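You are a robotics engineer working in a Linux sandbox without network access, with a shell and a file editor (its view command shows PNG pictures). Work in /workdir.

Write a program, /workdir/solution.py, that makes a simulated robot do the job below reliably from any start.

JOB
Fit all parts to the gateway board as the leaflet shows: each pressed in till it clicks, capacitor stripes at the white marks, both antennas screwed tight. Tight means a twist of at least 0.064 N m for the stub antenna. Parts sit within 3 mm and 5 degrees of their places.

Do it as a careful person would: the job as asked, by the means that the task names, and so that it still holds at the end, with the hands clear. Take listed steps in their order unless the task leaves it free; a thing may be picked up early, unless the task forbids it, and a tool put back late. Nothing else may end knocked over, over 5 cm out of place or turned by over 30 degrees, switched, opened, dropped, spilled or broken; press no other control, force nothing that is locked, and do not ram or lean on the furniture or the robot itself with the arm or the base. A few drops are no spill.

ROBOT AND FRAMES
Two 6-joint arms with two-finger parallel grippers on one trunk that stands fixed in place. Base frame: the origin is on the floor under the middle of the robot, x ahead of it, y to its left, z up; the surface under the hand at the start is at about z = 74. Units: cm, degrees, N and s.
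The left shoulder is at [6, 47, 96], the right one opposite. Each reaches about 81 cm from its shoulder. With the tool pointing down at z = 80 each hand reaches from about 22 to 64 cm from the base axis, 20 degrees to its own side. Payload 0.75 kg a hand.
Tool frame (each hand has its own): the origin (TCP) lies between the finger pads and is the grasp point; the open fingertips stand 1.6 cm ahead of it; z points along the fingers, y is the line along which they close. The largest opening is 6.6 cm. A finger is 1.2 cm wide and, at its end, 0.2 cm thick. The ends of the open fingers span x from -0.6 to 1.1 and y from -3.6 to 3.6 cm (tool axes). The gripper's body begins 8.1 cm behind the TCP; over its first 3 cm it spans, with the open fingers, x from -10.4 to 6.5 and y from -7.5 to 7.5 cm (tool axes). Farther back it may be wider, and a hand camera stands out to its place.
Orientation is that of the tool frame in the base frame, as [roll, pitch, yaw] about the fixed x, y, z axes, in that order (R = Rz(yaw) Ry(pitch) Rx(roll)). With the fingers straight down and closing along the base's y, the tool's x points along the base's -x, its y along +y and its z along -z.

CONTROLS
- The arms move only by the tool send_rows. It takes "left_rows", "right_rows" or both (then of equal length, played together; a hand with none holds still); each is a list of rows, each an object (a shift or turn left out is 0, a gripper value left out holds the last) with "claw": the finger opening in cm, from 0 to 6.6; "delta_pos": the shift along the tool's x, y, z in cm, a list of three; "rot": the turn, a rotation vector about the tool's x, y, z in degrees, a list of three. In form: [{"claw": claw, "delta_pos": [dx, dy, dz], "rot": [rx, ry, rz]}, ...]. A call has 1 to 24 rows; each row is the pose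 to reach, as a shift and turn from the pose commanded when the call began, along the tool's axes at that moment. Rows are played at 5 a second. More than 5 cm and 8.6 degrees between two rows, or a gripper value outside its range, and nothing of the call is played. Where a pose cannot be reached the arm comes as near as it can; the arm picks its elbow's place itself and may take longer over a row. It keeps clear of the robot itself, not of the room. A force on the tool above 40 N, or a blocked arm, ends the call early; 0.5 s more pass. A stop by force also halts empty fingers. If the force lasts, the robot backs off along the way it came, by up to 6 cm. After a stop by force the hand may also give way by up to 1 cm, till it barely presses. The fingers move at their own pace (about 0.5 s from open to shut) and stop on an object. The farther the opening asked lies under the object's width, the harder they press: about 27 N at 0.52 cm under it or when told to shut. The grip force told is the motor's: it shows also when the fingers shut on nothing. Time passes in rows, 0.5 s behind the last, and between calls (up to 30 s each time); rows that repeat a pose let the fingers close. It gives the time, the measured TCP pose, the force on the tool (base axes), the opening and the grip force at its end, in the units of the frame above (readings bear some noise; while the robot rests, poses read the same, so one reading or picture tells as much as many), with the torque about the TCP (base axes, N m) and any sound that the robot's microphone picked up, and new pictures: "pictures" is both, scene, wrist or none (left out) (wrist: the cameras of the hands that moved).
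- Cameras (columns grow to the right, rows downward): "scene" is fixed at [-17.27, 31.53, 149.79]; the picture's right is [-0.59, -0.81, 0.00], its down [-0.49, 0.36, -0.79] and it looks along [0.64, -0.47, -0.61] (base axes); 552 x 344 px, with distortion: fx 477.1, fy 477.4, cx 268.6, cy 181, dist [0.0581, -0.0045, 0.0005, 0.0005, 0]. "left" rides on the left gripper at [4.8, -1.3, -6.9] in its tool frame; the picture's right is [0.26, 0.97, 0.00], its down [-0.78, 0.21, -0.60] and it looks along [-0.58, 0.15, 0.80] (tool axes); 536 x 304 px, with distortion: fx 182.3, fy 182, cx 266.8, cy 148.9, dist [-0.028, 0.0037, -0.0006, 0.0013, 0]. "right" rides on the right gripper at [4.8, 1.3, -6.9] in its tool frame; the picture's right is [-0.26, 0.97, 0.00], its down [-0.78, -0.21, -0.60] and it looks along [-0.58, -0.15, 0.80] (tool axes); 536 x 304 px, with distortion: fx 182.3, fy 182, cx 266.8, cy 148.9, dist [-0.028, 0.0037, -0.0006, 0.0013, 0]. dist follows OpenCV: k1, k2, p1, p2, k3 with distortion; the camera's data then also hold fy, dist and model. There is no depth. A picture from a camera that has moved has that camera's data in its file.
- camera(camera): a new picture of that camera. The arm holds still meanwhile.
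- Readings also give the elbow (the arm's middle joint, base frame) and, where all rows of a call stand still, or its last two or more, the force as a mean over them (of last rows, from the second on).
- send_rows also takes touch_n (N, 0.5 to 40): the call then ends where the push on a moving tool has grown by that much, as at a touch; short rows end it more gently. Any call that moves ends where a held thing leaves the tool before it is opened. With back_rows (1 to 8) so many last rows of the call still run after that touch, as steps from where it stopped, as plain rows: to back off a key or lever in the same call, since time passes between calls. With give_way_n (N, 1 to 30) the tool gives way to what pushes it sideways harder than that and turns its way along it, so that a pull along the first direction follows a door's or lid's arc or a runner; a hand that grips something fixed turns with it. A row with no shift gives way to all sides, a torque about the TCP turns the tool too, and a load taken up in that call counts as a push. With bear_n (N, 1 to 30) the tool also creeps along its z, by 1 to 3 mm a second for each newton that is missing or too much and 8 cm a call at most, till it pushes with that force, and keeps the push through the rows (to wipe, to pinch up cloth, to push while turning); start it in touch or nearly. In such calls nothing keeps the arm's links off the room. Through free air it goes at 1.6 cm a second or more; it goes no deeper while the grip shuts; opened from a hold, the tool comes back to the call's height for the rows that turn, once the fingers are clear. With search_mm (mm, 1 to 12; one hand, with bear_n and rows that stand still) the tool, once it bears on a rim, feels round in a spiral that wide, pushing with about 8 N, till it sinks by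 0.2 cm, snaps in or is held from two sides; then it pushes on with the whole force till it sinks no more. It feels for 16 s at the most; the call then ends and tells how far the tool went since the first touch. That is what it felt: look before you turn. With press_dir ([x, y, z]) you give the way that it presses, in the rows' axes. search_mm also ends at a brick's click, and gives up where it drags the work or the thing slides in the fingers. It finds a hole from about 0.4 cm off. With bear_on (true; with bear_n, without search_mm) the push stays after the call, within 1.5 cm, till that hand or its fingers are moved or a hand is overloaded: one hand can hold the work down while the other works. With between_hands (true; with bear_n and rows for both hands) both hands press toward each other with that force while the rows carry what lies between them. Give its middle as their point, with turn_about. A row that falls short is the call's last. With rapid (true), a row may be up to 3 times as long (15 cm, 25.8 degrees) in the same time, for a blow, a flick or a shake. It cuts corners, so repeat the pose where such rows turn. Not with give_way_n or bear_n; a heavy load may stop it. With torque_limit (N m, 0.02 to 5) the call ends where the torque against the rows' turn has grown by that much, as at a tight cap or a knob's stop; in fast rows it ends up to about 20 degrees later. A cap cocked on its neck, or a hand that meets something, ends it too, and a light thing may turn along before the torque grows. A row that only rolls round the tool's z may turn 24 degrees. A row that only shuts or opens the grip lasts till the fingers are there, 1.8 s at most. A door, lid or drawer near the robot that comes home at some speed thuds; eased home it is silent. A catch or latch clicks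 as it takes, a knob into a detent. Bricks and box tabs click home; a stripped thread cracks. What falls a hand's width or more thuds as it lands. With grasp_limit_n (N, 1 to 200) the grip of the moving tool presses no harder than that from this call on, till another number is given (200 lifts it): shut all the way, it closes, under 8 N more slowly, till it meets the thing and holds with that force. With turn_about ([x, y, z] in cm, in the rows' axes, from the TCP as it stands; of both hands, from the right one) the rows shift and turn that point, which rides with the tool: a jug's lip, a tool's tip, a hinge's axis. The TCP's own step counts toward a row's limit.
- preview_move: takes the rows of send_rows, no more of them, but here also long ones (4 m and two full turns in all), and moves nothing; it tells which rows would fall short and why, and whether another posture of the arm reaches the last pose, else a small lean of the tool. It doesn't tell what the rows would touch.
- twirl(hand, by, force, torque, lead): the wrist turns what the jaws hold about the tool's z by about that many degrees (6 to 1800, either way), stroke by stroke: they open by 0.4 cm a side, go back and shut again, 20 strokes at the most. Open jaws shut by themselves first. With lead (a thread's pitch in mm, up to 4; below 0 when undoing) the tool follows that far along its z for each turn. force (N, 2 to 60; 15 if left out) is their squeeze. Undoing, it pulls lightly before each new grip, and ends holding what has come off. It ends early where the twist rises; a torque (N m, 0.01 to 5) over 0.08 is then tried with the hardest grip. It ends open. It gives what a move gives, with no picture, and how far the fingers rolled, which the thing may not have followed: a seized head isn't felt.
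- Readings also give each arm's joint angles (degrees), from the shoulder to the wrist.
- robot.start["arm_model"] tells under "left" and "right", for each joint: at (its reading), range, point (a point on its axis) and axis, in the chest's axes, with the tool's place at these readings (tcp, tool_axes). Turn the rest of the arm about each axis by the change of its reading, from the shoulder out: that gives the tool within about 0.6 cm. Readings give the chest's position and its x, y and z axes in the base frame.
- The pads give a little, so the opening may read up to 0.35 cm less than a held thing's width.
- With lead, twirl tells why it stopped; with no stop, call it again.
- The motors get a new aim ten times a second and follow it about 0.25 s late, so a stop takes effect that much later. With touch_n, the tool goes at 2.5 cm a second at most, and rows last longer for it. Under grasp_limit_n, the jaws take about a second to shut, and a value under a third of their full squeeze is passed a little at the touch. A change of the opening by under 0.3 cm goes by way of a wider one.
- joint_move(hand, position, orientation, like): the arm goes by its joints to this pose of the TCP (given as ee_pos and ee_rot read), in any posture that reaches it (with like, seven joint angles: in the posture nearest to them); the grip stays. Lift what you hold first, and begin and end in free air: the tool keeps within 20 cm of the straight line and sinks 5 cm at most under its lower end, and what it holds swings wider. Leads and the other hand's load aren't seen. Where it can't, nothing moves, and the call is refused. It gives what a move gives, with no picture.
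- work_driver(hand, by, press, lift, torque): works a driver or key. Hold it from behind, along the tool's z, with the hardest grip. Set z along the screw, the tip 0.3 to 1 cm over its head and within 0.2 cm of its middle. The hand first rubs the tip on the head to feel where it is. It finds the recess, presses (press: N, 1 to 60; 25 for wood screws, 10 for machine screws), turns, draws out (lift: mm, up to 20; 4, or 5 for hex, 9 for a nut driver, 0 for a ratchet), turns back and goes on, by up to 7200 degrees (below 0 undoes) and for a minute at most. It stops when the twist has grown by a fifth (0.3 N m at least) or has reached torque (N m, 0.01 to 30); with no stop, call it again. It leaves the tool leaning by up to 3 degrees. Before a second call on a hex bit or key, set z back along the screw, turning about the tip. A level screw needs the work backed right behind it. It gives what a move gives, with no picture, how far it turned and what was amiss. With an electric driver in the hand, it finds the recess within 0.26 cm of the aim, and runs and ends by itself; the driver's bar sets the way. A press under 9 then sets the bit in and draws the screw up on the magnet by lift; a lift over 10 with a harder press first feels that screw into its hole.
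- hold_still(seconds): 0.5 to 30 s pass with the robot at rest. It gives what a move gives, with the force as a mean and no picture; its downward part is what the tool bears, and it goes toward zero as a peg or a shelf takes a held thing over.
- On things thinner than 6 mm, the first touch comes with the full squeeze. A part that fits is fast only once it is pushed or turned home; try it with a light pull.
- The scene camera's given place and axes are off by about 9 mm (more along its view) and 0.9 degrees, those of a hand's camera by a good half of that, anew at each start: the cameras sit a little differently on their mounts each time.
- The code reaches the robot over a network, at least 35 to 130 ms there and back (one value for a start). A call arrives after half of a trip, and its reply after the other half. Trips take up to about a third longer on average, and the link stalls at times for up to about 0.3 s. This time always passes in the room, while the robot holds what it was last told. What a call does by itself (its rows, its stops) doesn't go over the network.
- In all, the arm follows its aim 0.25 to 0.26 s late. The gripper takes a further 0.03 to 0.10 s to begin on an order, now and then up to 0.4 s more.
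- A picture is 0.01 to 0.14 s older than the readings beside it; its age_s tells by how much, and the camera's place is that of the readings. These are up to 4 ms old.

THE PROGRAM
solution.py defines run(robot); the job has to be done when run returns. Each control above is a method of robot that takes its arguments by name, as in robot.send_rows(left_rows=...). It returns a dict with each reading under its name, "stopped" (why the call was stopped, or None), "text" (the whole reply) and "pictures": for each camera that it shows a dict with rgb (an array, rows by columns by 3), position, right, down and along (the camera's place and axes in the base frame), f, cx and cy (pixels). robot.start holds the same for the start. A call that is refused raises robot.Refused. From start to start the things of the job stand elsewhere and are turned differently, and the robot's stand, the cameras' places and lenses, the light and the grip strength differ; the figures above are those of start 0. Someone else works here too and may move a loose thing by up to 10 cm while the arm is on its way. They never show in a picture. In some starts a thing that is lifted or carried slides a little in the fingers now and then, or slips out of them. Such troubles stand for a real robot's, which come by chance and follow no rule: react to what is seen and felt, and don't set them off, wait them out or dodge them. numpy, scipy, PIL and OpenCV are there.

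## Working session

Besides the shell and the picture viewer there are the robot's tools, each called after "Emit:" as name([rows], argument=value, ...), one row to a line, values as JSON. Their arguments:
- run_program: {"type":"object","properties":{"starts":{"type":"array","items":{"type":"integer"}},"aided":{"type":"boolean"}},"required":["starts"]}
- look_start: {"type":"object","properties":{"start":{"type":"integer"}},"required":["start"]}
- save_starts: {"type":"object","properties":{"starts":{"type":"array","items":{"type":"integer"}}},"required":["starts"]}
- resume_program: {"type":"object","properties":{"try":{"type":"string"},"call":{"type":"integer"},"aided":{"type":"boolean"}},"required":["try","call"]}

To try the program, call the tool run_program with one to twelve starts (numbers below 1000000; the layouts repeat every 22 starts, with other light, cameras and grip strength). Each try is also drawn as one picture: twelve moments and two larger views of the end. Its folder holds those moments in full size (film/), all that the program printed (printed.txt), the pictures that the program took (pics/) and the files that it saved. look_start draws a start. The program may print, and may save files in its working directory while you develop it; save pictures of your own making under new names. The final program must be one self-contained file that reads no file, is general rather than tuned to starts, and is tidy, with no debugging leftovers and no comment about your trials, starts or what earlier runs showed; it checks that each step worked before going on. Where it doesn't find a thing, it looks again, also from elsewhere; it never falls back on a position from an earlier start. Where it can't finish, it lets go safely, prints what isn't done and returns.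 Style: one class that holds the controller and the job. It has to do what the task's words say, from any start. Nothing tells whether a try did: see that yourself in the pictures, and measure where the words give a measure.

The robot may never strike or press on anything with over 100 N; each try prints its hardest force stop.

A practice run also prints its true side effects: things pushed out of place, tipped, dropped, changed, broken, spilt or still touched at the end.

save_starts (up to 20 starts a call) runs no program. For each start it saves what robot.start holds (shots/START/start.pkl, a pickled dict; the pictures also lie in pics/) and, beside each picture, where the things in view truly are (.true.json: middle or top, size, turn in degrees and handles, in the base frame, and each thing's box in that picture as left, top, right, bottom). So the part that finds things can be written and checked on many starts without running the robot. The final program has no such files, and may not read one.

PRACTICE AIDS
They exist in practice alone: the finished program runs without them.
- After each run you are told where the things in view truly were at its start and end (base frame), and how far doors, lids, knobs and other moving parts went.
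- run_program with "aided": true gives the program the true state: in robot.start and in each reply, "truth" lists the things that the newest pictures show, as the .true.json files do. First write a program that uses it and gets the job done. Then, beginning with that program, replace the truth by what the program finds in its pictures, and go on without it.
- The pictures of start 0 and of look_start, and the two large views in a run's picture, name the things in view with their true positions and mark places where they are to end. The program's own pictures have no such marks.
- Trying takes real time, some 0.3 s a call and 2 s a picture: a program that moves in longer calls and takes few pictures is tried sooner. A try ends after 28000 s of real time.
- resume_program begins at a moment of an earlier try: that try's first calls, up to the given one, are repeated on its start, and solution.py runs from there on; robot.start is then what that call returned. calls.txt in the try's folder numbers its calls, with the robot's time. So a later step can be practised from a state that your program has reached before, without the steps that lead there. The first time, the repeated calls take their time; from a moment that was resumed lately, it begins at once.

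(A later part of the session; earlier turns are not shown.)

```bash
cd /workdir; cat src/b_parts.py src/c_see.py
```

```text
# ---------------------------------------------------------------- the parts
# Each part's frame has the station's axes when the part is seated, and its origin at the part's lowest end.

# Clouds of each material's colours in (warmth, tint, lightness): the middle, and the spread's triangular root.
COLOURS = (
    ("mat", (-22, -1, 53), (3.6, 0.4, 2.3, -8.1, -0.3, 16.2)),
    ("mat", (-23, -1, 89), (2.9, 0.0, 1.5, 2.2, -1.6, 15.7)),
    ("mat", (-18, -2, 126), (3.9, 0.0, 1.2, 9.4, -1.4, 10.1)),
    ("tray", (21, 17, 45), (6.9, 2.9, 2.7, -1.7, 5.5, 23.1)),
    ("tray", (19, 16, 92), (3.6, 0.8, 1.8, -8.5, -6.1, 15.0)),
    ("tray", (11, 10, 134), (4.2, 2.4, 1.9, -8.8, -4.7, 9.5)),
    ("orange", (57, 6, 54), (15.1, -2.4, 3.8, 2.9, -4.1, 20.6)),
    ("orange", (58, -8, 108), (20.2, -4.0, 5.6, -15.5, -8.3, 8.8)),
    ("red", (65, 41, 53), (15.1, 6.4, 2.9, 4.5, -12.9, 21.6)),
    ("blue", (-60, -4, 82), (10.7, 1.0, 4.5, 14.8, -23.7, 13.5)),
    ("navy", (-41, 12, 58), (10.7, 0.5, 3.9, 1.3, -6.4, 28.9)),
    ("green", (-10, -34, 39), (7.2, -0.7, 8.4, -2.5, -15.4, 24.5)),
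    ("green", (-3, -32, 108), (4.2, 2.9, 10.7, 5.2, 13.6, 13.0)),
    ("white", (2, 1, 111), (3.0, 0.1, 1.4, -1.7, 0.5, 14.0)),
    ("white", (2, 0, 142), (2.7, 0.3, 1.2, -1.1, -1.8, 12.2)),
    ("black", (-2, 3, -1), (6.1, 1.5, 2.2, -0.3, 5.6, 27.8)),
    ("gold", (32, -11, 73), (11.6, -2.3, 2.9, -3.8, -10.6, 38.8)),
    ("purple", (-12, 38, 58), (8.0, 0.0, 11.0, 0.0, 0.0, 30.0)))
MAT_COLOUR = np.array([0.85, 1.0, 1.12])
PLAIN = list(dict.fromkeys(name for name, _, _ in COLOURS))
# How much a colour speaks for a material, where that is not the usual: for its own colour and against all others.
LIKENESS = {
    "white": dict(navy=-1), "black": dict(green=-0.6), "green": dict(black=-0.2, gold=0.3), "purple": dict(navy=0.3),
    "navy": dict(blue=0.3, black=0, purple=0.3, white=-0.5), "blue": dict(navy=0.3, white=0), "red": dict(white=0, orange=0),
    "orange": dict(gold=0.3, red=0.3, white=-0.2), "gold": dict(white=0.2, black=0.1, green=0.3, orange=0, mat=-0.4, tray=-0.4),
    "pale": dict(white=1, mat=-0.3, tray=-0.3, navy=-1), "mirror": dict(white=0.2, mat=0, tray=0, navy=-0.7),
    "disc": dict(white=0.8, mat=0.2, tray=0.2, gold=0.5, black=0.2, navy=-1), "fin": dict(black=1, mat=-0.4, tray=-0.4),
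    "shade": dict(black=0.4, gold=0.3, orange=0.1, mat=-0.1, tray=-0.1), "print": dict(white=1, black=0.5),
    "hole": dict(green=0.8, gold=1.2, black=1.5), "screw": dict(green=0.8, white=1.5, gold=1, black=1, mat=0.5, tray=0.5),
    "pin": dict(white=1, mat=0, tray=0, navy=0, black=0, green=0)}
MATERIALS = list(dict.fromkeys(PLAIN + list(LIKENESS)))
EVIDENCE = np.array([[LIKENESS.get(material, {}).get(seen, 1 if seen == material else -1 if k < 2 else -0.4)
                      for material in MATERIALS] + [0] for k, seen in enumerate(PLAIN)], np.float32)
# Details that show as small dark (-1) or bright (1) spots, and how much that counts.
SPOTS = {"print": (-1, 1.0), "hole": (-1, 0.7), "screw": (1, 0.7), "pin": (1, 3.0)}


def even_directions(count):
    height, around = 1 - (2 * np.arange(count) + 1) / count, np.arange(count) * np.pi * (3 - np.sqrt(5))
    return np.c_[np.sqrt(1 - height ** 2)[:, None] * np.c_[np.cos(around), np.sin(around)], height]


DIRECTIONS = even_directions(150)


def first_piece(pieces, origin, rays):
    """The number of the piece that each ray meets first (-1 for none), and after how many ray lengths."""
    depths = np.array([entry(piece, origin, rays) for piece in pieces])
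    return np.where(np.isfinite(depths.min(0)), depths.argmin(0), -1), depths.min(0)


def surface_samples(pieces, count):
    """Points over the pieces, with the area that each stands for and the directions it is seen from."""
    rng = np.random.default_rng(0)
    sides = [np.cross(*(piece.triangles[:, i] - piece.triangles[:, 0] for i in (1, 2))) / 2 for piece in pieces]
    areas = [np.linalg.norm(side, axis=1) for side in sides]
    shares = np.array([area.sum() ** 0.75 for area in areas])
    points, normals, materials = [], [], []
    for piece, area, n in zip(pieces, areas, np.ceil(count * shares / shares.sum()).astype(int)):
        corners = piece.triangles[np.searchsorted(np.cumsum(area), (np.arange(n) + 0.5) / n * area.sum())]
        s, t = np.sqrt((np.arange(n) * 0.7549 + rng.random()) % 1), (np.arange(n) * 0.5698 + rng.random()) % 1
        spots = (np.c_[1 - s, s * (1 - t), s * t][..., None] * corners).sum(1)
        face = (spots @ piece.planes[:, :3].T + piece.planes[:, 3]).argmax(1)
        points.append(spots)
        normals.append(piece.planes[face, :3] * area.sum() / max(n, 1))
        materials += [MATERIALS.index(piece.material)] * n
    points, normals = np.concatenate(points), np.concatenate(normals)
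    seen = np.array([first_piece(pieces, 100 * d, points - 100 * d)[1] > 0.9999 for d in DIRECTIONS])
    facing = DIRECTIONS @ unit(normals).T > 0
    kept = (seen & facing).any(0)
    palette, layers = np.unique(np.array(materials)[kept], return_inverse=True)
    return Record(points=points[kept], normals=normals[kept], palette=palette, layers=layers, seen=(seen | ~facing)[:, kept])


def edge_samples(pieces):
    """Points along the pieces' edges, with their directions, the normals of the two faces and the piece's number."""
    rows = []
    for number, piece in enumerate(pieces):
        if np.sort(np.ptp(piece.vertices, axis=0))[1] > 0.2:
            for line, sides in zip(piece.lines, piece.sides):
                if np.linalg.norm(line[1] - line[0]) > 0.14:
                    rows += [(*found, piece.planes[sides, :3], number) for found in zip(*along_lines([line], 0.25))]
    return Record(**dict(zip(("points", "directions", "normals", "pieces"), map(np.array, zip(*rows)))))


def resting(corners, middle, up):
    """The pose in which a body lies on a level floor with this direction up and its middle over the origin."""
    up = unit(np.array(up, float))
    axis = unit(np.cross(up, EZ)) if abs(up[2]) < 1 else EX
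    return pose(-((corners - middle) @ up).min() * EZ, about(axis, slant(-up))) @ pose(-middle)


def model(name, sockets, colour, pieces, bulk, symmetry, ups, seat, cylinder=False):
    """A kind of part: its visible pieces, the plain bodies that enclose it and how often it repeats in a turn."""
    corners = np.concatenate([piece.vertices for piece in pieces])
    return Record(name=name, sockets=sockets, colour=colour, pieces=pieces, bulk=bulk, hull=solid(corners),
                  rests=np.array([resting(corners, bulk[0].vertices.mean(0), up) for up in ups]),
                  height=corners[:, 2].max(), area=np.sort(np.ptp(bulk[0].vertices, axis=0))[::2].prod(),
                  symmetry=about(EZ, np.arange(0, 360, 360 // symmetry)),
                  materials=np.array([MATERIALS.index(piece.material) for piece in pieces] + [-1]),
                  samples=surface_samples(pieces, 260), edges=edge_samples(pieces), seat=np.array(seat),
                  cylinder=cylinder, grasps=None)


def shield_can(name, socket, x, y):
    pieces = [block(x - 0.02, y - 0.02, (0, 1.19), "mirror"), block(x - 0.02, y - 0.02, (1.19, 1.2), "white")]
    return model(name, [socket], "white", pieces, [block(x, y, (0, 1.2))], 4 if x == y else 2, [EZ, -EZ], (0, 0, 0))


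def heat_sink():
    fins = [block(2.58, y, (0.22, 2.0), "black") for y in ((-1.22, -1.12), (1.12, 1.22))] + [block(2.5, 2.24, (0.22, 1.96), "fin")]
    return model("heat sink", ["U1", "U2"], "black", [block(2.58, 4.37, (0, 0.22), "black")] + fins,
                 [block(2.6, 2.46, (0, 2.0)), block(2.6, 4.4, (0, 0.25))], 2, [EZ, EX, -EZ], (0, 0, 0.07))


def fuse(colour, socket):
    pieces = [block(1.78, 0.38, (0.65, 1.72), colour), block(1.88, 0.48, (1.72, 1.88), colour)]
    pieces += [block(x, 0.06, (0, 0.65), "pale") for x in ((-0.72, -0.2), (0.2, 0.72))]
    return model(colour + " fuse", [socket], colour, pieces, [block(1.85, 0.5, (0.65, 1.9)), block(1.44, 0.08, (0, 0.65))], 2, [(0, 1, 0.055)], (0, 0, 0.2))


def terminal_plug(ways, socket):
    bulk = [block((-0.66, 0.69), 0.762 * ways - 0.03, (0.9, 2.49), "green"), block((-0.25, 0.65), 0.762 * ways - 0.2, (0, 0.9), "green")]
    pieces = list(bulk)
    for y in 0.762 * (np.arange(ways) - (ways - 1) / 2):
        pieces += [block((-0.67, -0.66), (y - 0.22, y + 0.22), (1.28, 1.8), "hole"),
                   rod(0.45, (2.49, 2.5), "screw", (0.1, y), 8)]
    return model("%d-way plug" % ways, [socket], "green", pieces, bulk, 1, [EZ, EX, -EX, EY, -EY, -EZ], (-0.28, 0, 0.08))


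def relay():
    pieces = [block(2.3, 1.5, (1.08, 3.35), "orange"), block(2.24, 1.44, (0.82, 1.08), "shade")]
    pieces += [block(x, (y - 0.03, y + 0.03), (0, 0.8), "shade") for x in ((-0.85, -0.3), (0.3, 0.85)) for y in (-0.4, 0.4)]
    return model("relay", ["K1", "K2", "K3"], "orange", pieces, [block(2.4, 1.6, (0.8, 3.4)), block(1.7, 0.88, (0, 0.8))], 2, [EZ, EX, EY, -EZ], (-0.05, 0, 0.18))


def capacitor():
    body = solid(np.r_[rod(2.14, (0.65, 3.52)).vertices, rod(2.04, (0.6, 3.57)).vertices], "navy")
    arc = np.radians(np.linspace(-24, 24, 4))
    stripe = solid([(-r * np.cos(a), r * np.sin(a), z) for a in arc for r in (0.86, 1.09) for z in (0.62, 3.575)], "pale")
    pieces = [body, stripe, rod(1.6, (3.57, 3.58), "disc")] + [rod(0.17, (0, 0.6), "pin", (x, 0), 5) for x in (-0.5, 0.5)]
    return model("capacitor", ["C1", "C2"], "navy", pieces, [rod(2.18, (0.6, 3.6)), block(1.15, 0.15, (0, 0.6))], 1,
                 [*about(EZ, np.arange(0, 360, 30)) @ EX, -EZ], (0, 0, -0.55), True)


def radio_card(colour, socket, key):
    pieces = [block(1.1, 3.37, (0.7, 3.49), "white"), block(0.95, 3.1, (3.49, 3.5), colour)]
    pieces += [block(0.16, y, (0, 0.7), "gold") for y in ((-1.4, key - 0.25), (key + 0.25, 1.4))]
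    pieces += [block((-0.56, -0.55), 1.9, (1.35, 2.0), "print"), block((-0.56, -0.55), 2.3, (2.35, 2.8), "print")]
    return model(colour + " radio card", [socket], "white", pieces, [block(1.16, 3.4, (0.7, 3.5)), block(0.16, 2.8, (0, 0.7))], 1, [-EX, EX, EY, -EY, -EZ], (0, 0, 0.2))


def antenna():
    pieces = [rod((1.15, 1.0), (1.0, 5.7), "black", sides=12), rod(1.4, (0, 1.0), "black", sides=12)]
    bulk = [rod(1.13, (1.3, 3.3), sides=12), pieces[1], rod(1.13, (1.0, 5.8), sides=12)]
    return model("antenna", ["ANT1", "ANT2"], "black", pieces, bulk, 12, [EZ, (1, 0, 0.05)], (0, 0, 0.5), True)


# The leaflet's steps, in order.
STEPS = ([shield_can("medium can", "SH1", 2.9, 3.7), shield_can("small can", "SH2", 2.7, 2.7),
          shield_can("long can", "SH3", 2.5, 4.9)], [heat_sink()], [fuse("red", "F1"), fuse("blue", "F2")],
         [terminal_plug(3, "J1"), terminal_plug(4, "J2"), terminal_plug(5, "J3")], [relay()], [capacitor()],
         [radio_card("orange", "M1", 0.5), radio_card("purple", "M2", -0.5)], [antenna()])
MODELS = [kind for step in STEPS for kind in step]
# ---------------------------------------------------------------- measuring with the hand cameras

def pixel_slopes(lens, camera, points, normals):
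    """How far each point's pixel moves along its normal as the point moves along the outer axes."""
    local = apply(inverse(camera), points)
    change = project(lens, local[:, None] + 0.01 * np.eye(3)) - project(lens, local)[:, None]
    return 100 * (change * normals[:, None]).sum(-1) @ camera[:3, :3].T


def step_slopes(slopes, points, pivot):
    """The same for a step of the whole body that the points belong to."""
    return np.c_[slopes, np.radians(np.cross(points - pivot, slopes))]


def robust_step(slopes, errors, sigma, prior, offset):
    """The step that best removes the errors while keeping near the prior, and what the errors tell of it."""
    step = np.zeros(slopes.shape[1])
    for softness in (6.0, 3.0, 2.0, 2.0):
        weight = 1 / sigma ** 2 / (1 + ((errors - slopes @ step) / sigma / softness) ** 2) ** 2
        information = (slopes.T * weight) @ slopes
        step = np.linalg.solve(information + prior, slopes.T @ (weight * errors) - prior @ offset)
    return step, information, np.abs(errors - slopes @ step) < 2.5 * sigma


def joined(*finders):
    return lambda camera: [np.concatenate(column) for column in zip(*(find(camera) for find in finders))]


def fit_camera(lens, camera, start, spread, stages):
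    """Refines a camera's pose; each stage finds points of known lines in the picture."""
    prior = np.diag(1 / np.square(spread))
    for find, sigma in stages:
        points, normals, errors, clear = find(camera)
        points, normals, errors = points[clear], normals[clear], errors[clear]
        slopes = -step_slopes(pixel_slopes(lens, camera, points, normals), points, camera[:3, 3])
        step, information, good = robust_step(slopes, errors, sigma, prior, difference(camera, start))
        camera = nudged(camera, step)
    return Record(camera=camera, information=information, found=int(good.sum()), tried=len(clear))


def search_camera(lens, start, spread, shapes, widths, rng):
    """Coarse search for the camera's pose at which each set of lines encloses its marked pixels."""
    total = np.zeros(6)
    for i, width in enumerate(widths):
        images = [cv2.GaussianBlur(inside, (0, 0), 0.6 * width) for _, _, inside in shapes]

        def score(steps):
            back = inverse(nudged(start, total + steps))
            contrasts = []
            for (points, directions, _), image in zip(shapes, images):
                pixels, normals = line_normals(lens, apply(back, points), directions @ back[:, :3, :3].swapaxes(1, 2))
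                contrast = sample(image, pixels - width * normals) - sample(image, pixels + width * normals)
                contrasts.append(contrast * in_picture(image, pixels))
            return np.hstack(contrasts).mean(1) - 0.002 * (((total + steps) / spread) ** 2).sum(1)

        total = total + best_of(score, np.array(spread) / (1 + 1.5 * i), 8, 300, rng)[0]
    return nudged(start, total)


def measure_mount(view, start, rng):
    """The camera's pose on the hand, from the outlines of the open fingers."""
    points, directions = along_lines(FINGER_EDGES, 0.25)
    points = points + view.width / 2 * EY
    points, directions = np.r_[points, points @ MIRROR], np.r_[directions, -directions @ MIRROR]
    light = view.rgb.max(2)
    spread = (0.6, 0.6, 0.6, 0.5, 0.5, 0.5)

    def finder(reach):
        def find(camera):
            back = inverse(camera)
            pixels, normals = line_normals(view.lens, apply(back, points), directions @ back[:3, :3].T)
            errors, rise = find_steps(light, pixels, normals, reach)
            dark = sample(light, pixels + (errors - 2.5)[:, None] * normals) < 125
            return points, normals, errors, (rise > 35) & dark & in_picture(light, pixels, 6)
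        return find

    guess = search_camera(view.lens, start, spread, [(points, directions, np.clip((130 - light) / 50, 0, 1))],
                          (7, 2.5), rng)
    fit = fit_camera(view.lens, guess, start, spread, [(finder(r), r / 10) for r in (8, 5, 3, 2)])
    return fit if fit.found > 0.65 * fit.tried else None


def greenness(rgb):
    """1 where a pixel has the board's green, 0 where it is not green at all."""
    return np.clip(((rgb[..., 1] - np.maximum(rgb[..., 0], rgb[..., 2])) / (rgb[..., 1] + 20) - 0.03) / 0.15, 0, 1)


def pinkness(rgb):
    return np.clip(((np.minimum(rgb[..., 0], 1.15 * rgb[..., 2]) - rgb[..., 1]) / (rgb[..., 0] + 20) + 0.06) / 0.16, 0, 1)


def blueness(rgb):
    return np.clip(((rgb[..., 2] - rgb[..., 0]) / (rgb[..., 2] + 20) - 0.08) / 0.15, 0, 1)


def balance(mat):
    """The gains that give the mat its usual colour."""
    return (np.array([125.0, 165.0, 200.0]) / mat).astype(np.float32)


def find_pattern(view, start, spread, pattern, rng):
    """The level pose near the start at which each group of points falls on its colour."""
    maps = [cv2.GaussianBlur(colour(view.rgb), (0, 0), 1.0) for _, colour, _ in pattern]

    def places(steps):
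        return nudged(start, np.insert(steps, [2, 2, 2], 0, axis=-1))

    def score(steps):
        local = inverse(view.camera) @ places(steps)
        total = -0.003 * ((steps / spread) ** 2).sum(1)
        for image, (points, _, weight) in zip(maps, pattern):
            pixels = project(view.lens, apply(local, points))
            total += weight * np.where(in_picture(image, pixels), sample(image, pixels), 0.3).mean(1)
        return total

    step, value = best_of(score, np.array(spread, float), 12, 500, rng)
    return places(step), value


def find_station(view, rng):
    """Roughly where the green board lies between its two pink trays."""
    sides = np.array([[-1], [1]])
    trays = grid(np.linspace(-7, 10, 6), (sides * np.linspace(18.6, 44.7, 7)).ravel(), TRAY_LEVEL)
    board = grid(np.linspace(-8, 8, 6), np.linspace(-13.5, 13.5, 7), 0)
    pattern = [(trays, pinkness, 0.7), (board, greenness, 0.3)]
    return find_pattern(view, pose([50, -20, TABLE_HEIGHT - TABLE_LEVEL]), (8, 18, 4), pattern, rng)


def find_leaflet(view, station, rng):
    """Where the leaflet's foot cuts the blue mat off."""
    heights = np.array([1.0, 3.0, 5.0])[:, None] * unit(np.array([15.4, 0, 25.2]))
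    sheet = np.concatenate([heights + y * EY for y in (-20.2, 20.2)] + [heights[0] + grid([0], range(-18, 19, 4), 0)])
    mat = np.concatenate([heights + y * EY for y in (-22, 22)] + [grid([-0.9], range(-18, 19, 4), 0)])
    pattern = [(mat, blueness, 1.0), (sheet, blueness, -1.0)]
    return find_pattern(view, station @ pose([20, 0, TABLE_LEVEL]), (3, 9, 4), pattern, rng)


def measure_board(view, start, spread, blockers, rng):
    """The camera's pose in the station's frame, from the board's rim and the frames printed on it."""
    green, pink = greenness(view.rgb), pinkness(view.rgb)
    white = cv2.GaussianBlur(np.log(view.rgb.sum(2) + 60), (0, 0), 0.5)

    def visible(camera, lines, bodies, margin):
        back = inverse(camera)
        local = apply(back, lines[0])
        pixels, normals = line_normals(view.lens, local, lines[1] @ back[:3, :3].T)
        keep = in_picture(green, pixels, 5) & (local[:, 2] > 2)
        keep &= sample(view.finger_distance, pixels) > margin + 1
        points, pixels, normals = lines[0][keep], pixels[keep], normals[keep]
        for side in (-1, 1):
            rays = sight_lines(view.lens, np.r_[pixels + 2 * side * normals, [[0, 0]]])[:-1] @ camera[:3, :3].T
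            keep = np.isinf(nearest_entry(bodies, camera[:3, 3], rays))
            points, pixels, normals = points[keep], pixels[keep], normals[keep]
        return points, pixels, normals

    def rim(image, lines, reach):
        def find(camera):
            points, pixels, normals = visible(camera, lines, blockers, reach / 2)
            errors, rise = find_steps(image, pixels, normals, reach)
            return points, normals, errors, rise > 0.25
        return find

    def frames(reach):
        def find(camera):
            points, pixels, normals = visible(camera, PRINT_POINTS, blockers, 2)
            offsets = np.arange(-reach, reach + 0.01, 0.5)
            middle, left, right = (across(white, pixels, normals, offsets + k) for k in (0, -1.7, 1.7))
            errors, ridge = peak(middle - (left + right) / 2 - 0.3 * np.abs(left - right), offsets)
            return points, normals, errors, ridge > 0.03
        return find

    camera, stages = start, [(frames(2.5), 0.5), (frames(2), 0.3), (frames(1.5), 0.25)]
    if spread[0] > 0.2:
        rims = [(green, RIM_POINTS), (pink, tray_rims(start[:3, 3]))]
        shapes = [(points, -directions, np.where(view.finger_distance > 0, image, 0.5).astype(np.float32))
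                  for image, (points, directions) in rims]
        camera = search_camera(view.lens, start, spread, shapes, (10, 3) if spread[0] > 0.5 else (3,), rng)
        stages = [(joined(*(rim(*r, reach) for r in rims)), reach / 6) for reach in (6, 3)] + [
            (joined(frames(reach), rim(*rims[1], 2.5)), sigma) for reach, sigma in ((3, 0.7), (2, 0.4), (1.5, 0.3))]
    return fit_camera(view.lens, camera, start, spread, stages)


def finger_distance(lens, shape, mount, width):
    """For each pixel, how many pixels it lies from the fingers."""
    v, u = np.mgrid[0:shape[0]:2, 0:shape[1]:2]
    rays = sight_lines(lens, np.stack([u, v], -1) + 0.5) @ mount[:3, :3].T
    free = np.isinf(nearest_entry(fingers_at(np.eye(4), width), mount[:3, 3], rays)).reshape(u.shape)
    distance = cv2.distanceTransform(free.astype(np.uint8), cv2.DIST_L2, 5)
    return cv2.resize(np.maximum(2 * distance - 1, 0), shape[1::-1])


def shows(view, points, margin):
    """Which points lie in the picture, that many pixels from its border and from the fingers."""
    local = apply(inverse(view.camera), points)
    pixels = project(view.lens, local)
    return (local[..., 2] > 1) & in_picture(view.rgb, pixels, margin) & (sample(view.finger_distance, pixels) > margin)


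def weight_root(information, floor):
    """The matrix that weighs a measured pose, allowing for a least uncertainty."""
    covariance = np.linalg.inv(information + 1e-6 * np.eye(6)) + np.diag(np.square(floor))
    return np.linalg.cholesky(np.linalg.inv(covariance)).T
```

```bash
cd /workdir; cat src/d_fit.py src/e_plan.py | cut -c1-220
```

```text
# ---------------------------------------------------------------- finding the parts in pictures

def tones(rgb):
    """Warmth, tint and lightness of colours."""
    return np.log(rgb + 25) @ np.array([[70, 0, -70], [41, -82, 41], [33, 33, 33]]).T - (0, 0, 400)


def colour_table():
    """For each colour, in steps of four, how likely each material is."""
    tone = tones(4 * np.mgrid[0:64, 0:64, 0:64].reshape(3, -1).T + 1.5)
    odds = np.zeros((len(tone), len(PLAIN)), np.float32)
    for material, middle, (a, b, c, d, e, f) in COLOURS:
        far = np.square((tone - middle) @ np.linalg.inv([[a, b, d], [0, c, e], [0, 0, f]])).sum(1)
        odds[:, MATERIALS.index(material)] += (1 + far / 8) ** -5.5 / (a * c * f)
    odds[:, :2] *= np.clip(np.exp((tone[:, 2:] - 55) / 15), 0.1, 4)
    return (odds / (odds.sum(1, keepdims=True) + 1e-30)).reshape(64, 64, 64, -1).astype(np.float16)


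COLOUR_TABLE = colour_table()
SHARP = 12
CLEAR_STRIPE = 0.35
FAMILIES = (("orange", "red"), ("blue", "navy"), ("green",), ("white",), ("black",))


def materials_in(rgb):
    index = np.clip(rgb / 4, 0, 63).astype(np.uint8)
    return COLOUR_TABLE[index[..., 0], index[..., 1], index[..., 2]].astype(np.float32)


def covered_by(view, parts, margin):
    """Which pixels these parts cover, widened by a margin in cm."""
    mask = np.zeros(view.rgb.shape[:2], np.uint8)
    for part in parts:
        local = apply(inverse(view.camera) @ part.place, part.kind.hull.vertices)
        if local[:, 2].min() > 1 and (np.abs(local[:, :2]).max(1) < 2 * local[:, 2]).all():
            rim = cv2.convexHull(project(view.lens, local).round().astype(np.int32))
            cv2.fillConvexPoly(mask, rim, 1)
            cv2.polylines(mask, [rim], True, 1, 1 + int(2 * margin * view.lens[0] / local[:, 2].mean()))
    return mask > 0


def blobs_in(view, parts):
    """Areas in the parts' colours that neither the scenery nor the known parts explain."""
    chances = materials_in(view.rgb * view.gains)
    free = (view.finger_distance > 4) & ~covered_by(view, parts, 0.3)
    eye, found = view.camera[:3, 3], []
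    for colours in FAMILIES:
        numbers = [PLAIN.index(colour) for colour in colours]
        mask = (chances[..., numbers].sum(2) > 0.6) & free & (view.scenery >> numbers[0] & 1 == 0)
        count, labels, stats, centres = cv2.connectedComponentsWithStats(
            cv2.morphologyEx(mask.astype(np.uint8), cv2.MORPH_OPEN, np.ones((3, 3))))
        for label in range(1, count):
            line = sight_lines(view.lens, centres[label])[0]
            ray = view.camera[:3, :3] @ unit(line)
            distance = (TABLE_HEIGHT + 1.2 - eye[2]) / min(ray[2], -0.01)
            area = stats[label, 4] * (distance / view.lens[0]) ** 2 / np.linalg.norm(line) ** 3
            if 0 < distance < 48 and slant(ray) < 80 and 0.5 < area < 60:
                mine = cv2.GaussianBlur((labels == label).astype(np.float32), (0, 0), view.lens[0] / distance)
                ray = view.camera[:3, :3] @ unit(sight_lines(view.lens, cv2.minMaxLoc(mine)[3])[0])
                found.append(Record(colours=colours, eye=eye, ray=ray, point=eye + distance * ray, area=area, view=view,
                                    worth=stats[label, 4] / distance))
    return found


def patch_of(view, middle, radius, others=(), screens=(), doubts=PLAIN):
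    """The piece of a view round a point, with each pixel's evidence for each material; None if it is out of sight."""
    local = apply(inverse(view.camera), middle)
    if local[2] < 2 or np.abs(local[:2]).max() > 2 * local[2]:
        return None
    half = 1.1 * radius * view.lens[0] * np.linalg.norm(local) / local[2] ** 2 + 4
    u0, v0 = np.maximum(project(view.lens, local) - half, 0).astype(int)
    u1, v1 = np.maximum(project(view.lens, local) + half, 0).astype(int)
    rgb = view.rgb[v0:v1, u0:u1].astype(np.float32) * view.gains
    if min(rgb.shape[:2]) < 10:
        return None
    lens, scale = (*view.lens[:2], view.lens[2] - u0, view.lens[3] - v0, *view.lens[4:]), view.lens[0] / np.linalg.norm(local)
    v, u = np.mgrid[0:rgb.shape[0], 0:rgb.shape[1]]
    rays = sight_lines(lens, np.stack([u, v], -1)).reshape(*u.shape, 3)
    free = (view.finger_distance > 1.5)[v0:v1, u0:u1] & ~covered_by(view, others, 0.05)[v0:v1, u0:u1]
    free &= nearest_entry(screens, view.camera[:3, 3], rays @ view.camera[:3, :3].T) > local[2] - 1
    free[[0, -1]], free[:, [0, -1]] = False, False
    chances, tone = materials_in(rgb), tones(rgb).astype(np.float32)
    doubtful = chances * ((view.scenery[v0:v1, u0:u1, None] >> np.arange(len(PLAIN))) & np.isin(PLAIN, doubts))
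    evidence = ((chances - doubtful) @ EVIDENCE + doubtful @ np.where(EVIDENCE > 0, 0, 2 * EVIDENCE).clip(-1)).astype(np.float32)
    around = cv2.medianBlur(np.clip(tone[..., 2] + 40, 0, 255).astype(np.uint8), 2 * int(0.35 * scale) + 3) - 40.0
    for material, (sign, weight) in SPOTS.items():
        spots = cv2.GaussianBlur(np.maximum(sign * (tone[..., 2] - around), 0), (0, 0), 0.06 * scale)
        evidence[..., MATERIALS.index(material)] += weight * np.clip(spots / 6 - 0.5, -1, 1)
    return Record(view=view, window=np.s_[v0:v1, u0:u1], rgb=rgb, tones=tone, lens=lens, camera=view.camera, free=free,
                  evidence=evidence * free[..., None], blurred={}, rays=rays, scale=scale)


def softened(patch, kind, blur):
    """A patch's evidence for a part's materials, one below the other, blurred; details are widened first."""
    if (blur, kind.name) not in patch.blurred:
        layers = []
        for material in kind.samples.palette:
            layer, width = patch.evidence[..., material], 2 * int(0.7 * blur * patch.scale) + 1
            if MATERIALS[material] != kind.colour:
                layer = cv2.dilate(layer, np.ones((width, width)))
            layers.append(cv2.GaussianBlur(layer, (0, 0), max(blur * patch.scale, 0.5)) * patch.free)
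        patch.blurred[blur, kind.name] = np.concatenate(layers)
    return patch.blurred[blur, kind.name]


def rough_scores(kind, places, patches, blur):
    """How well the colours bear out each pose of a part, in square cm; the evidence is blurred by that many cm."""
    total, samples = 0, kind.samples
    for patch in patches:
        rows = patch.rgb.shape[0]
        local = (inverse(patch.camera) @ places).astype(np.float32)
        pixels = project(patch.lens, apply(local, samples.points))
        pixels[..., 1] = np.clip(pixels[..., 1], 0, rows - 1) + rows * samples.layers
        eyes = inverse(local)[:, :3, 3] - kind.height / 2 * EZ
        facing = np.maximum(unit(eyes) @ samples.normals.T, 0) * samples.seen[(eyes @ DIRECTIONS.T).argmax(1)]
        size = (patch.lens[0] / patch.scale) ** 2 / (eyes ** 2).sum(1)
        total = total + size * (facing * sample(softened(patch, kind, blur), pixels)).sum(1)
    return total


def drawn(kind, place, patch):
    """The material that each pixel of a patch shows if the part lies there; -1 beside the part."""
    eye = inverse(place) @ patch.camera
    rays = patch.rays @ eye[:3, :3].T
    inside = np.isfinite(entry(kind.hull, eye[:3, 3], rays))
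    picture = np.full(inside.shape, -1)
    picture[inside] = kind.materials[first_piece(kind.pieces, eye[:3, 3], rays[inside])[0]]
    return picture


def fine_score(kind, place, patches):
    """The evidence for a pose from pixels and edges, and the area of the part in sight (square cm)."""
    score = most = 0
    for patch in patches:
        picture = drawn(kind, place, patch)
        edges = find_edges(kind, place, patch, 1.5)
        score += 0.06 * (edges.weights * (edges.strength * np.exp(-edges.errors ** 2) - 0.3)).sum()
        score += np.take_along_axis(patch.evidence, picture[..., None], 2).sum() / patch.scale ** 2
        most += ((picture >= 0) & (picture != MATERIALS.index("mirror")) & patch.free).sum() / patch.scale ** 2
    return score, most


def middle_of(kind, place):
    return apply(place, kind.height / 2 * EZ)


def moved(kind, places, steps):
    """Poses of a part nudged about its middle."""
    return nudged(places @ pose(kind.height / 2 * EZ), steps) @ pose(-kind.height / 2 * EZ)


def find_edges(kind, place, patch, reach):
    """Where the part's visible edges lie in a patch: points, their normals in the picture and the offsets found."""
    edges, eye = kind.edges, inverse(place) @ patch.camera
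    facing = (unit(eye[:3, 3] - edges.points)[:, None] * edges.normals).sum(-1)
    rim = facing.prod(1) < 0
    crease = (facing.min(1) > 0.25) & (edges.normals.prod(1).sum(1) < 0.5) & (reach < 3)
    keep = np.nonzero(rim | crease)[0]
    keep = keep[first_piece(kind.pieces, eye[:3, 3], edges.points[keep] - eye[:3, 3])[1] > 0.997]
    local = inverse(eye)
    pixels, normals = line_normals(patch.lens, apply(local, edges.points[keep]), edges.directions[keep] @ local[:3, :3].T)
    beside = pixels + np.array([-1.2, 1.2])[:, None, None] * normals
    rays = sight_lines(patch.lens, np.r_[beside.reshape(-1, 2), [[0, 0]]])[:-1] @ eye[:3, :3].T
    first, second = kind.materials[first_piece(kind.pieces, eye[:3, 3], rays)[0]].reshape(2, -1)
    offsets = np.arange(-reach, reach + 0.01, 0.5)

    def rise(image, gap):
        return across(image, pixels, normals, offsets + gap) - across(image, pixels, normals, offsets - gap)

    change, rows = rise(patch.evidence, 1.25), np.arange(len(keep))
    agreement = change[rows, :, second] - change[rows, :, first]
    sharpness = np.linalg.norm(rise(patch.tones, 0.75), axis=-1) - np.linalg.norm(rise(patch.tones, 2.25), axis=-1) / 3
    response = np.sqrt(np.maximum(sharpness, 0) / SHARP) * (0.6 + 0.4 * np.clip(agreement, -1, 1))
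    errors, strength = peak(response + (reach >= 3) * agreement / 2, offsets)
    free = sample(patch.free.astype(np.float32), pixels + np.array([-2.0, 2.0])[:, None, None] * normals).min(0) > 0.99
    clear = free & ((first != second) | crease[keep])
    return Record(points=apply(place, edges.points[keep][clear]), normals=normals[clear], errors=errors[clear],
                  weights=np.where(first != second, 1, 0.5)[clear], strength=np.minimum(strength, 1)[clear])


def fit_edges(kind, place, patches, prior=None, start=None, reaches=(4, 3, 2, 1.5, 1.5)):
    """Refines a part's pose by its edges, near a start pose of which the prior tells how well it is known."""
    start = place if start is None else start
    prior = np.diag(1 / np.square([0.5] * 3 + [10] * 3)) if prior is None else prior
    lift = pose(kind.height / 2 * EZ)
    for reach in reaches:
        slopes, errors = [], []
        for patch in patches:
            edges = find_edges(kind, place, patch, reach)
            trust = edges.weights * edges.strength * (edges.strength > 0.25)
            along = pixel_slopes(patch.lens, patch.camera, edges.points, edges.normals)
            slopes.append(step_slopes(along, edges.points, middle_of(kind, place)) * trust[:, None])
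            errors.append(edges.errors * trust)
        step, information, _ = robust_step(np.concatenate(slopes), np.concatenate(errors), 0.15 + reach / 7, 4 * prior,
                                           difference(place @ lift, start @ lift))
        place = moved(kind, place, step)
    return place, information / 4


# Per round of the search: blur, shift and turn of the trials, trials for each pose, poses kept.
SEARCH_ROUNDS = ((0.3, 0.45, 5, 3, 40), (0.3, 0.22, 8, 8, 20), (0.3, 0.13, 6, 12, 10), (0.12, 0.1, 4, 20, 6),
                 (0.06, 0.06, 2.5, 25, 3))


def distinct(kind, places):
    """The poses that differ clearly from all before them."""
    turned = (places[:, None, :3, :3] @ kind.symmetry).reshape(len(places), -1, 9)
    alike = (turned @ places[:, :3, :3].reshape(-1, 9).T).max(1) > 1 + 2 * np.cos(np.radians(14))
    middles = apply(places, [kind.height / 2 * EZ])[:, 0]
    alike &= np.linalg.norm(middles[:, None] - middles, axis=-1) < 0.6
    return places[~np.tril(alike, -1).any(1)]


def sunk(kind, places, ground):
    """How deep each pose puts a part into the table or into one of the ground's bodies."""
    corners = apply(places, kind.hull.vertices[::1 + len(kind.hull.vertices) // 24])
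    depth = TABLE_HEIGHT - corners[..., 2]
    for body in ground:
        depth = np.maximum(depth, -(corners @ body.normals.T + body.heights).max(-1))
    return np.maximum(depth.max(-1) - 0.12, 0)


def search_part(kind, blob, site, patches, rng):
    """The poses on a blob's line of sight that the colours bear out best: flat on the floor, and leaning."""
    def on_ray(heights):
        return blob.eye + np.multiply.outer((site.floor + heights - blob.eye[2]) / blob.ray[2], blob.ray)

    spins = pose(rotation=about(EZ, np.arange(0, 360 / len(kind.symmetry[:2]), 15)))[:, None]
    middles = on_ray(apply(kind.rests, [kind.bulk[0].vertices.mean(0)])[:, 0, 2])
    flat = (pose(middles * [1, 1, 0] + site.floor * EZ) @ spins @ kind.rests).reshape(-1, 4, 4)
    leaning = pose(on_ray(rng.uniform(0.3, 2.2, 250)), Rotation.random(250, random_state=rng).as_matrix())
    found = []
    for places, freedom in ((flat, [1, 1, 0, 0, 0, 1]), (leaning @ pose(-kind.height / 2 * EZ), 1)):
        if found and not site.may_lean:
            return found[0], []
        if found:
            tipped = rng.normal(0, [0.2] * 3 + [15] * 3, (16, len(found[0]), 6))
            places = np.r_[places, moved(kind, found[0], tipped).reshape(-1, 4, 4)]
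        for blur, shift, swing, tries, kept in SEARCH_ROUNDS:
            steps = rng.standard_t(3, (max(tries, 200 // len(places)), len(places), 6)) * np.repeat([shift, swing], 3) * freedom
            trials = np.r_[[places], moved(kind, places, steps)]
            scores = (rough_scores(kind, trials.reshape(-1, 4, 4), patches, blur).reshape(trials.shape[:2])
                      - 4 * sunk(kind, trials, site.ground))
            best = np.argsort(-scores.max(0))[:3 * kept]
            places = distinct(kind, trials[scores.argmax(0)[best], best])[:kept]
        found.append(places)
    return found


def greyness(place, patches, spots, normals):
    """For each row of spots on a capacitor, how far all but one lack the sleeve's blue (0 to 1), and how well it is seen."""
    total, weight = 0, 1e-6
    for patch in patches:
        local = inverse(patch.camera) @ place
        pixels = project(patch.lens, apply(local, spots))
        free, rgb = sample(patch.free.astype(np.float32), pixels) > 0.99, sample(patch.rgb, pixels)
        eye, fingers = patch.camera[:3, 3], fingers_at(patch.view.tool, patch.view.width)
        before_fingers = nearest_entry(fingers, eye, apply(place, spots) - eye) > 1
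        free |= before_fingers & (sample(patch.view.finger_distance[patch.window], pixels) < 2)
        blue = np.sort(np.where(free, (rgb[..., 2] - rgb[..., 0]) / (rgb[..., 2] + 8), 0))[:, -2]
        facing = (unit(inverse(local)[:3, 3] - spots.mean(1)) * normals).sum(1)
        trust = np.clip(2.5 * (facing - 0.15), 0, 1) * (free.mean(1) > 0.6)
        total, weight = total + trust * np.clip((0.42 - blue) / 0.22, 0, 1), weight + trust
    return np.array([total, weight])


def capacitor_aligned(place, patches):
    """A capacitor's pose, turned so that its bare top and its stripe lie where it is not blue, and how clearly the stripe shows."""
    angles = np.arange(0, 360, 3)
    outward = about(EZ, angles) @ -EX
    radii = outward[:, None] * np.linspace(0, 1, 6)[:, None]
    ends = [place, place @ pose(4.17 * EZ, about(EX, 180))]
    bare = [greyness(end, patches, 0.4 * radii + 3.57 * EZ, EZ).mean(1) @ (1, -0.3) for end in ends]
    place = ends[int(bare[1] > bare[0] + 0.05)]
    grey, seen = (greyness(place, patches, 0.78 * outward[:, None] + 0.28 * radii + 3.57 * EZ, EZ) + [[0.03], [0.1]]
                  + 0.7 * greyness(place, patches, 1.07 * outward[:, None] + np.outer(np.linspace(1, 3.2, 6), EZ), outward))
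    apart = np.abs(wrapped(angles[:, None] - angles))
    scores = np.where(apart < 24, 1 / 15, np.where(apart < 42, -0.5 / 12, 0)) @ (grey / seen)
    pins = np.zeros(len(angles))
    for patch in patches:
        local = inverse(patch.camera) @ place
        if unit(inverse(local)[:3, 3])[2] < 0.35:
            pixels = project(patch.lens, apply(local, 0.5 * outward[:, None] + np.outer([0.05, 0.15, 0.25, 0.35], EZ)))
            pins += sample(cv2.GaussianBlur(patch.evidence[..., MATERIALS.index("pin")], (0, 0), 0.8), pixels).mean(1)
    best = np.argmax(scores + 0.06 * (pins + np.roll(pins, len(angles) // 2)))
    return place @ pose(rotation=about(EZ, angles[best])), scores[best]


def wire_holes_seen(kind, place, patches):
    """For a plug, the number of patches that show its wire holes where this pose has them, less those that show a blank face."""
    holes, total = np.array([piece.vertices.mean(0) for piece in kind.pieces if piece.material == "hole"]), 0
    for patch in patches if len(holes) else ():
        local = inverse(patch.camera) @ place
        dark, light = (project(patch.lens, apply(local, (row + np.linspace(-0.25, 0.25, 5)[:, None, None] * EZ).reshape(-1, 3)))
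                       for row in (holes, (holes[1:] + holes[:-1]) / 2))
        if sample(patch.free.astype(np.float32), dark).mean() > 0.7 and patch.scale > 8:
            levels = [np.log(sample(patch.rgb[..., 1], row) + 8).reshape(5, -1).mean(1) for row in (light, dark)]
            facing = -unit(inverse(local)[:3, 3] - holes.mean(0))[0]
            total += np.clip(facing / 0.15 - 1, 0, 1) * np.clip((levels[0] - levels[1]).max() / 0.15 - 1, -1, 1)
    return total


def telling_faces(kind, place):
    """The directions, of a part's top and its front, that tell it from its twins and cannot be seen from above."""
    faces = [place[:3, 2]] + [-place[:3, 0]] * ("plug" in kind.name or "card" in kind.name)
    return [face for face in faces if abs(face[2]) < 0.7]


def twins_of(kind, place):
    """Kinds and poses that look much like this one."""
    turns = [np.eye(3), *about(np.eye(3), [180] * 3)]
    if kind.name in ("relay", "3-way plug") or "card" in kind.name:
        axis = EY if kind.name == "relay" else EX
        turns += [quarter @ t for quarter in about(axis, [90]) for t in turns]
    lift = pose((kind.height / 2 if "plug" in kind.name else kind.bulk[0].vertices[:, 2].mean()) * EZ)
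    alike = [other for other in MODELS if other is kind or "card" in other.name and "card" in kind.name]
    return [(other, place @ lift @ pose(rotation=t) @ inverse(lift)) for other in alike for t in turns]


def scenery_of(view, station, leaflet):
    """For each pixel, a bit for each material that the fixed things there can look like."""
    v, u = np.mgrid[0:view.rgb.shape[0]:4, 0:view.rgb.shape[1]:4]
    rays = sight_lines(view.lens, np.stack([u, v], -1) + 1.5) @ view.camera[:3, :3].T
    eye = view.camera[:3, 3]
    depth = (TABLE_HEIGHT - eye[2]) / np.minimum(rays[:, 2], -1e-3)
    away = (np.abs(apply(inverse(station), eye + rays * depth[:, None])[:, :2] - (9.5, 0)) > (37, 64)).any(1)
    away |= nearest_entry([(PLINTH, np.eye(4)), (LEAFLET, leaflet), (LEAFLET_MARGIN, leaflet)], eye, rays) < depth
    trays = np.isfinite(nearest_entry([(tray, station) for tray in TRAYS], eye, rays))
    in_sight = trays & (view.finger_distance[::4, ::4] > 5).ravel()
    white = materials_in(view.rgb[::4, ::4] * view.gains)[..., PLAIN.index("white")].ravel()
    washed_out = white[in_sight].sum() > 0.2 * in_sight.sum()
    bits = np.zeros(view.rgb.shape[:2], np.uint16)
    for where, materials in ((away, PLAIN[2:]), (trays & washed_out, ("white",)),
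                             (np.isfinite(nearest_entry([(b, station) for b in CARRIER], eye, rays)), ("black", "white", "gold")),
                             (np.isfinite(nearest_entry([(b, station) for b in (BOARD, HEADERS)], eye, rays)), ("green",))):
        wide = cv2.resize(cv2.dilate(where.reshape(u.shape).astype(np.uint8), np.ones((3, 3))), bits.shape[::-1])
        bits |= wide * np.uint16(sum(1 << MATERIALS.index(m) for m in materials))
    return bits


def laid(kind, place, floor):
    """The nearest pose in which a part rests flat on the floor."""
    ups = kind.rests[:, 2, :3] @ place[:3, :3].T
    up = ups[ups[:, 2].argmax()]
    if kind.name == "capacitor" and abs(place[2, 2]) < 0.7:
        up = unit(EZ - place[2, 2] * place[:3, 2])
    elif kind.name == "capacitor" and place[2, 2] > 0:
        up = place[:3, 2]
    place = moved(kind, place, np.r_[0, 0, 0, unit(np.cross(up, EZ)) * slant(-up)])
    return shifted(place, (floor - apply(place, kind.hull.vertices)[:, 2].min()) * EZ)


def free_to_roll(prior, place):
    """The prior for a pose, eased for turns about the part's own axis."""
    off_axis = np.eye(6) - np.outer(np.r_[0, 0, 0, place[:3, 2]], np.r_[0, 0, 0, place[:3, 2]])
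    return off_axis @ prior @ off_axis + (np.eye(6) - off_axis) / 60


def resting_prior(kind, place):
    """How well the pose of a part that rests flat is known beforehand."""
    prior = np.diag(1 / np.square([0.5, 0.5, 0.07, 0.5, 0.5, 10]))
    return free_to_roll(prior, place) if kind.name == "capacitor" else prior


def polish(kind, place, patches, floor=None):
    """The best of a pose and its look-alikes once their edges are fitted; flat on the floor if one is given."""
    def refined(other, spot, reaches):
        return fit_edges(other, spot, patches, None if floor is None else resting_prior(other, spot), reaches=reaches)[0]

    twins = twins_of(kind, refined(kind, place, (4, 3, 2)))
    if kind.name == "capacitor":
        twins = [(kind, capacitor_aligned(spot, patches)[0]) for _, spot in twins[:2]]
    if floor is not None:
        twins = [(other, laid(other, spot, floor)) for other, spot in twins]
    twins.sort(key=lambda twin: -rough_scores(twin[0], twin[1][None], patches, 0)[0])
    end_for_end = [twin for twin in twins[3:] if twin[1][:3, 2] @ twins[0][1][:3, 2] < -0.7]
    face_about = [twin for twin in twins[3:] if twin[0] is twins[0][0] and len(kind.symmetry) == 1
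                  and twin[1][:3, 2] @ twins[0][1][:3, 2] > 0.7]
    fits = []
    for other, spot in twins[:3] + end_for_end[:1] + face_about[:1]:
        spot = refined(other, spot, (3, 2, 1.5))
        score, most = fine_score(other, spot, patches)
        score += 1.5 * wire_holes_seen(other, spot, patches)
        fits.append(Record(kind=other, place=spot, score=score, most=most, flat=floor is not None))
    return max(fits, key=lambda fit: fit.score)


def recognise(kinds, blob, site, patches, rng):
    """The kind of part and the pose that best explain a blob; site tells what it may rest on."""
    starts = ([], [])
    for kind in kinds:
        for group, places in zip(starts, search_part(kind, blob, site, patches, rng)):
            group += [(rough_scores(kind, place[None], patches, 0)[0], kind, place) for place in places]
    fits = [polish(kind, place, patches, floor) for group, floor, count in zip(starts, (site.floor, None), (2, 1))
            for _, kind, place in sorted(group, key=lambda start: -start[0])[:count + (len(kinds) > 1)]]
    return max(fits, key=lambda fit: fit.score - fit.most * (0.15 + 0.04 * (not fit.flat) + sunk(fit.kind, fit.place, site.ground)))


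# ---------------------------------------------------------------- ways to hold a part

FINGERTIP = np.array([0.37, 0, 1.55])
# Points on a finger's gripping face, counted from the fingertip, and the area that each stands for.
PAD = np.array([(x * (0.48 + 0.25 * back) - 0.08 * back, 0, -back) for back in np.arange(0.05, 1.6, 0.15)
                for x in np.linspace(-0.86, 0.86, 7)])
PAD_AREA = 0.021 * (1 - 0.5 * PAD[:, 2]) * np.exp(PAD[:, 2] / 1.2)
TIP_SKIN = FINGER_SKIN[FINGER_SKIN[:, 2] > -1]
# The point between the pads with which an antenna is turned, and its height and width at the nut and at the rod.
STROKE_GRIP = np.array([0.33, 0, 1.15])
ANTENNA_GRIPS = ((0.55, 1.3), (2.2, 1.0))
STROKE_OPENING, STROKE_STEP = 2.4, 8
THREAD_TURNS = 2.9
# By how much the twist must grow (N m) for an antenna to count as tight.
TIGHT_TWIST = 0.1
# What it costs to lay a part down and take it up anew, against the cost of an awkward grasp.
REGRASP_TOLL = 7
# And what it costs on top of that to stand it on its narrow foot.
TOPPLE_TOLL = 8
# Sideways shifts that help a pressed part slide down the bevel of its socket.
WIGGLE = 0.08 * np.array([EX, -EX, EY, -EY, 0 * EZ])
TIME_LIMIT = 7200


def grasps_of(kind):
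    """The ways to hold a part: each has the tool's axes, a width, and rated places for the tool (part's frame)."""
    if kind.grasps is None:
        kind.grasps = []
        for heading in range(0, 360, 15 if kind.cylinder else 90):
            spin = about(EZ, heading)
            low, high = (pick(kind.bulk[0].vertices @ spin, 0) for pick in (np.min, np.max))
            middle, half = (low + high) / 2, (high - low) / 2
            half[0] = 0.3 if kind.cylinder else half[0]
            spans = [np.arange(-int(reach / 0.12), int(reach / 0.12) + 1) * 0.12 for reach in half[::2] + 0.6]
            tips = np.array([(u, 0, z) for u in spans[0] for z in spans[1]])
            for lean in range(-180, 180, 15 if kind.cylinder else 10):
                axes = about(EY, lean) @ DOWN
                spots = tips[:, None] + PAD @ axes.T
                weights = np.clip((half[::2] - np.abs(spots[..., ::2])) / 0.1, 0, 1).prod(2) * PAD_AREA
                area = weights.sum(1) + 1e-6
                centre = (weights[..., None] * spots).sum(1) / area[:, None]
                cost = (8 * np.maximum(1 - area / min(0.8, half[0] * 1.6), 0) ** 2 + 0.6 * np.abs(centre[:, 2])
                        + (30 if kind.cylinder else 7) * np.abs(centre[:, 0]) + 5 * np.maximum(np.abs(tips[:, 2]) - half[2] + 0.2, 0))
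                good = np.nonzero((area > 0.09) & (cost < 9))[0]
                kind.grasps.append(Record(axes=spin @ axes, width=2 * half[1], cost=cost[good],
                                          places=(middle + tips[good] - axes @ FINGERTIP) @ spin.T))
    return kind.grasps


def tip_costs(grasp, place, obstacles, floor_gap):
    """For each place of a grasp, how badly the fingertips lack room round a part that has this pose."""
    tools = place @ pose(grasp.places, grasp.axes)
    tips = TIP_SKIN + (grasp.width / 2 + 0.25) * EY
    room = clearance(tools, np.r_[tips, tips @ MIRROR], np.zeros(2 * len(tips)), obstacles, 0.4)
    return np.where(room < floor_gap, np.inf, 12 * (0.4 - room) ** 2 + 2 * (0.4 - room))


def askew_cost(kind, holds):
    """How unsure holds are that need not be square to a part: by their skew and by the pads' share on its body."""
    body, closing = kind.bulk[0], holds[:, :3, 1]
    squareness = closing @ body.planes[:, :3].T
    face = body.planes[squareness.argmax(1)]
    spots = apply(holds, FINGERTIP + PAD) @ body.planes[:, :3].T + body.planes[:, 3]
    reach = -spots / np.where(np.abs(squareness) < 1e-6, 1e-6, squareness)[:, None]
    chords = (np.where(squareness[:, None] > -1e-6, reach, np.inf).min(2)
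              - np.where(squareness[:, None] > -1e-6, -np.inf, reach).max(2))
    width = np.ptp(face[:, :3] @ body.vertices.T, axis=1)[:, None]
    area = (np.clip(4 * (chords / width - 0.6), 0, 1) * PAD_AREA).sum(1)
    off_middle = (inverse(holds) @ np.r_[body.vertices.mean(0), 1])[:, :3] - FINGERTIP + 0.4 * EZ
    return ((slant(-squareness.max(1)[:, None] * EZ) / 18) ** 2 + 25 * np.maximum(1 - area / 0.7, 0) ** 2
            + 2 * np.linalg.norm(off_middle[:, ::2], axis=1) + 3 * closing[:, 2] ** 2)


def way_in(tool):
    """The direction nearest to straight up in which open fingers slide off what lies between them."""
    return unit(EZ - tool[2, 1] * tool[:3, 1])


def cheapest_route(costs, goals, toll):
    """The carries (hand, grasp, from, to) from placement 0 to a goal; costs holds [hand, placement, grasp]."""
    onward = np.where(goals, 0, np.inf)
    levels = []
    for _ in range(4):
        ends = costs + onward[:, None]
        totals = costs + ends.min(1, keepdims=True)
        levels.append((totals, ends))
        onward = np.where(goals, np.inf, totals.min((0, 2)) + toll)
        onward[0] = np.inf
    best = [totals[:, 0].min() for totals, _ in levels]
    if np.isinf(min(best)):
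        return None
    route, at = [], 0
    for totals, ends in levels[np.argmin(best)::-1]:
        hand, grasp = np.unravel_index(totals[:, at].argmin(), totals[:, at].shape)
        route.append((hand, grasp, at, ends[hand, :, grasp].argmin()))
        at = route[-1][3]
    return route
```

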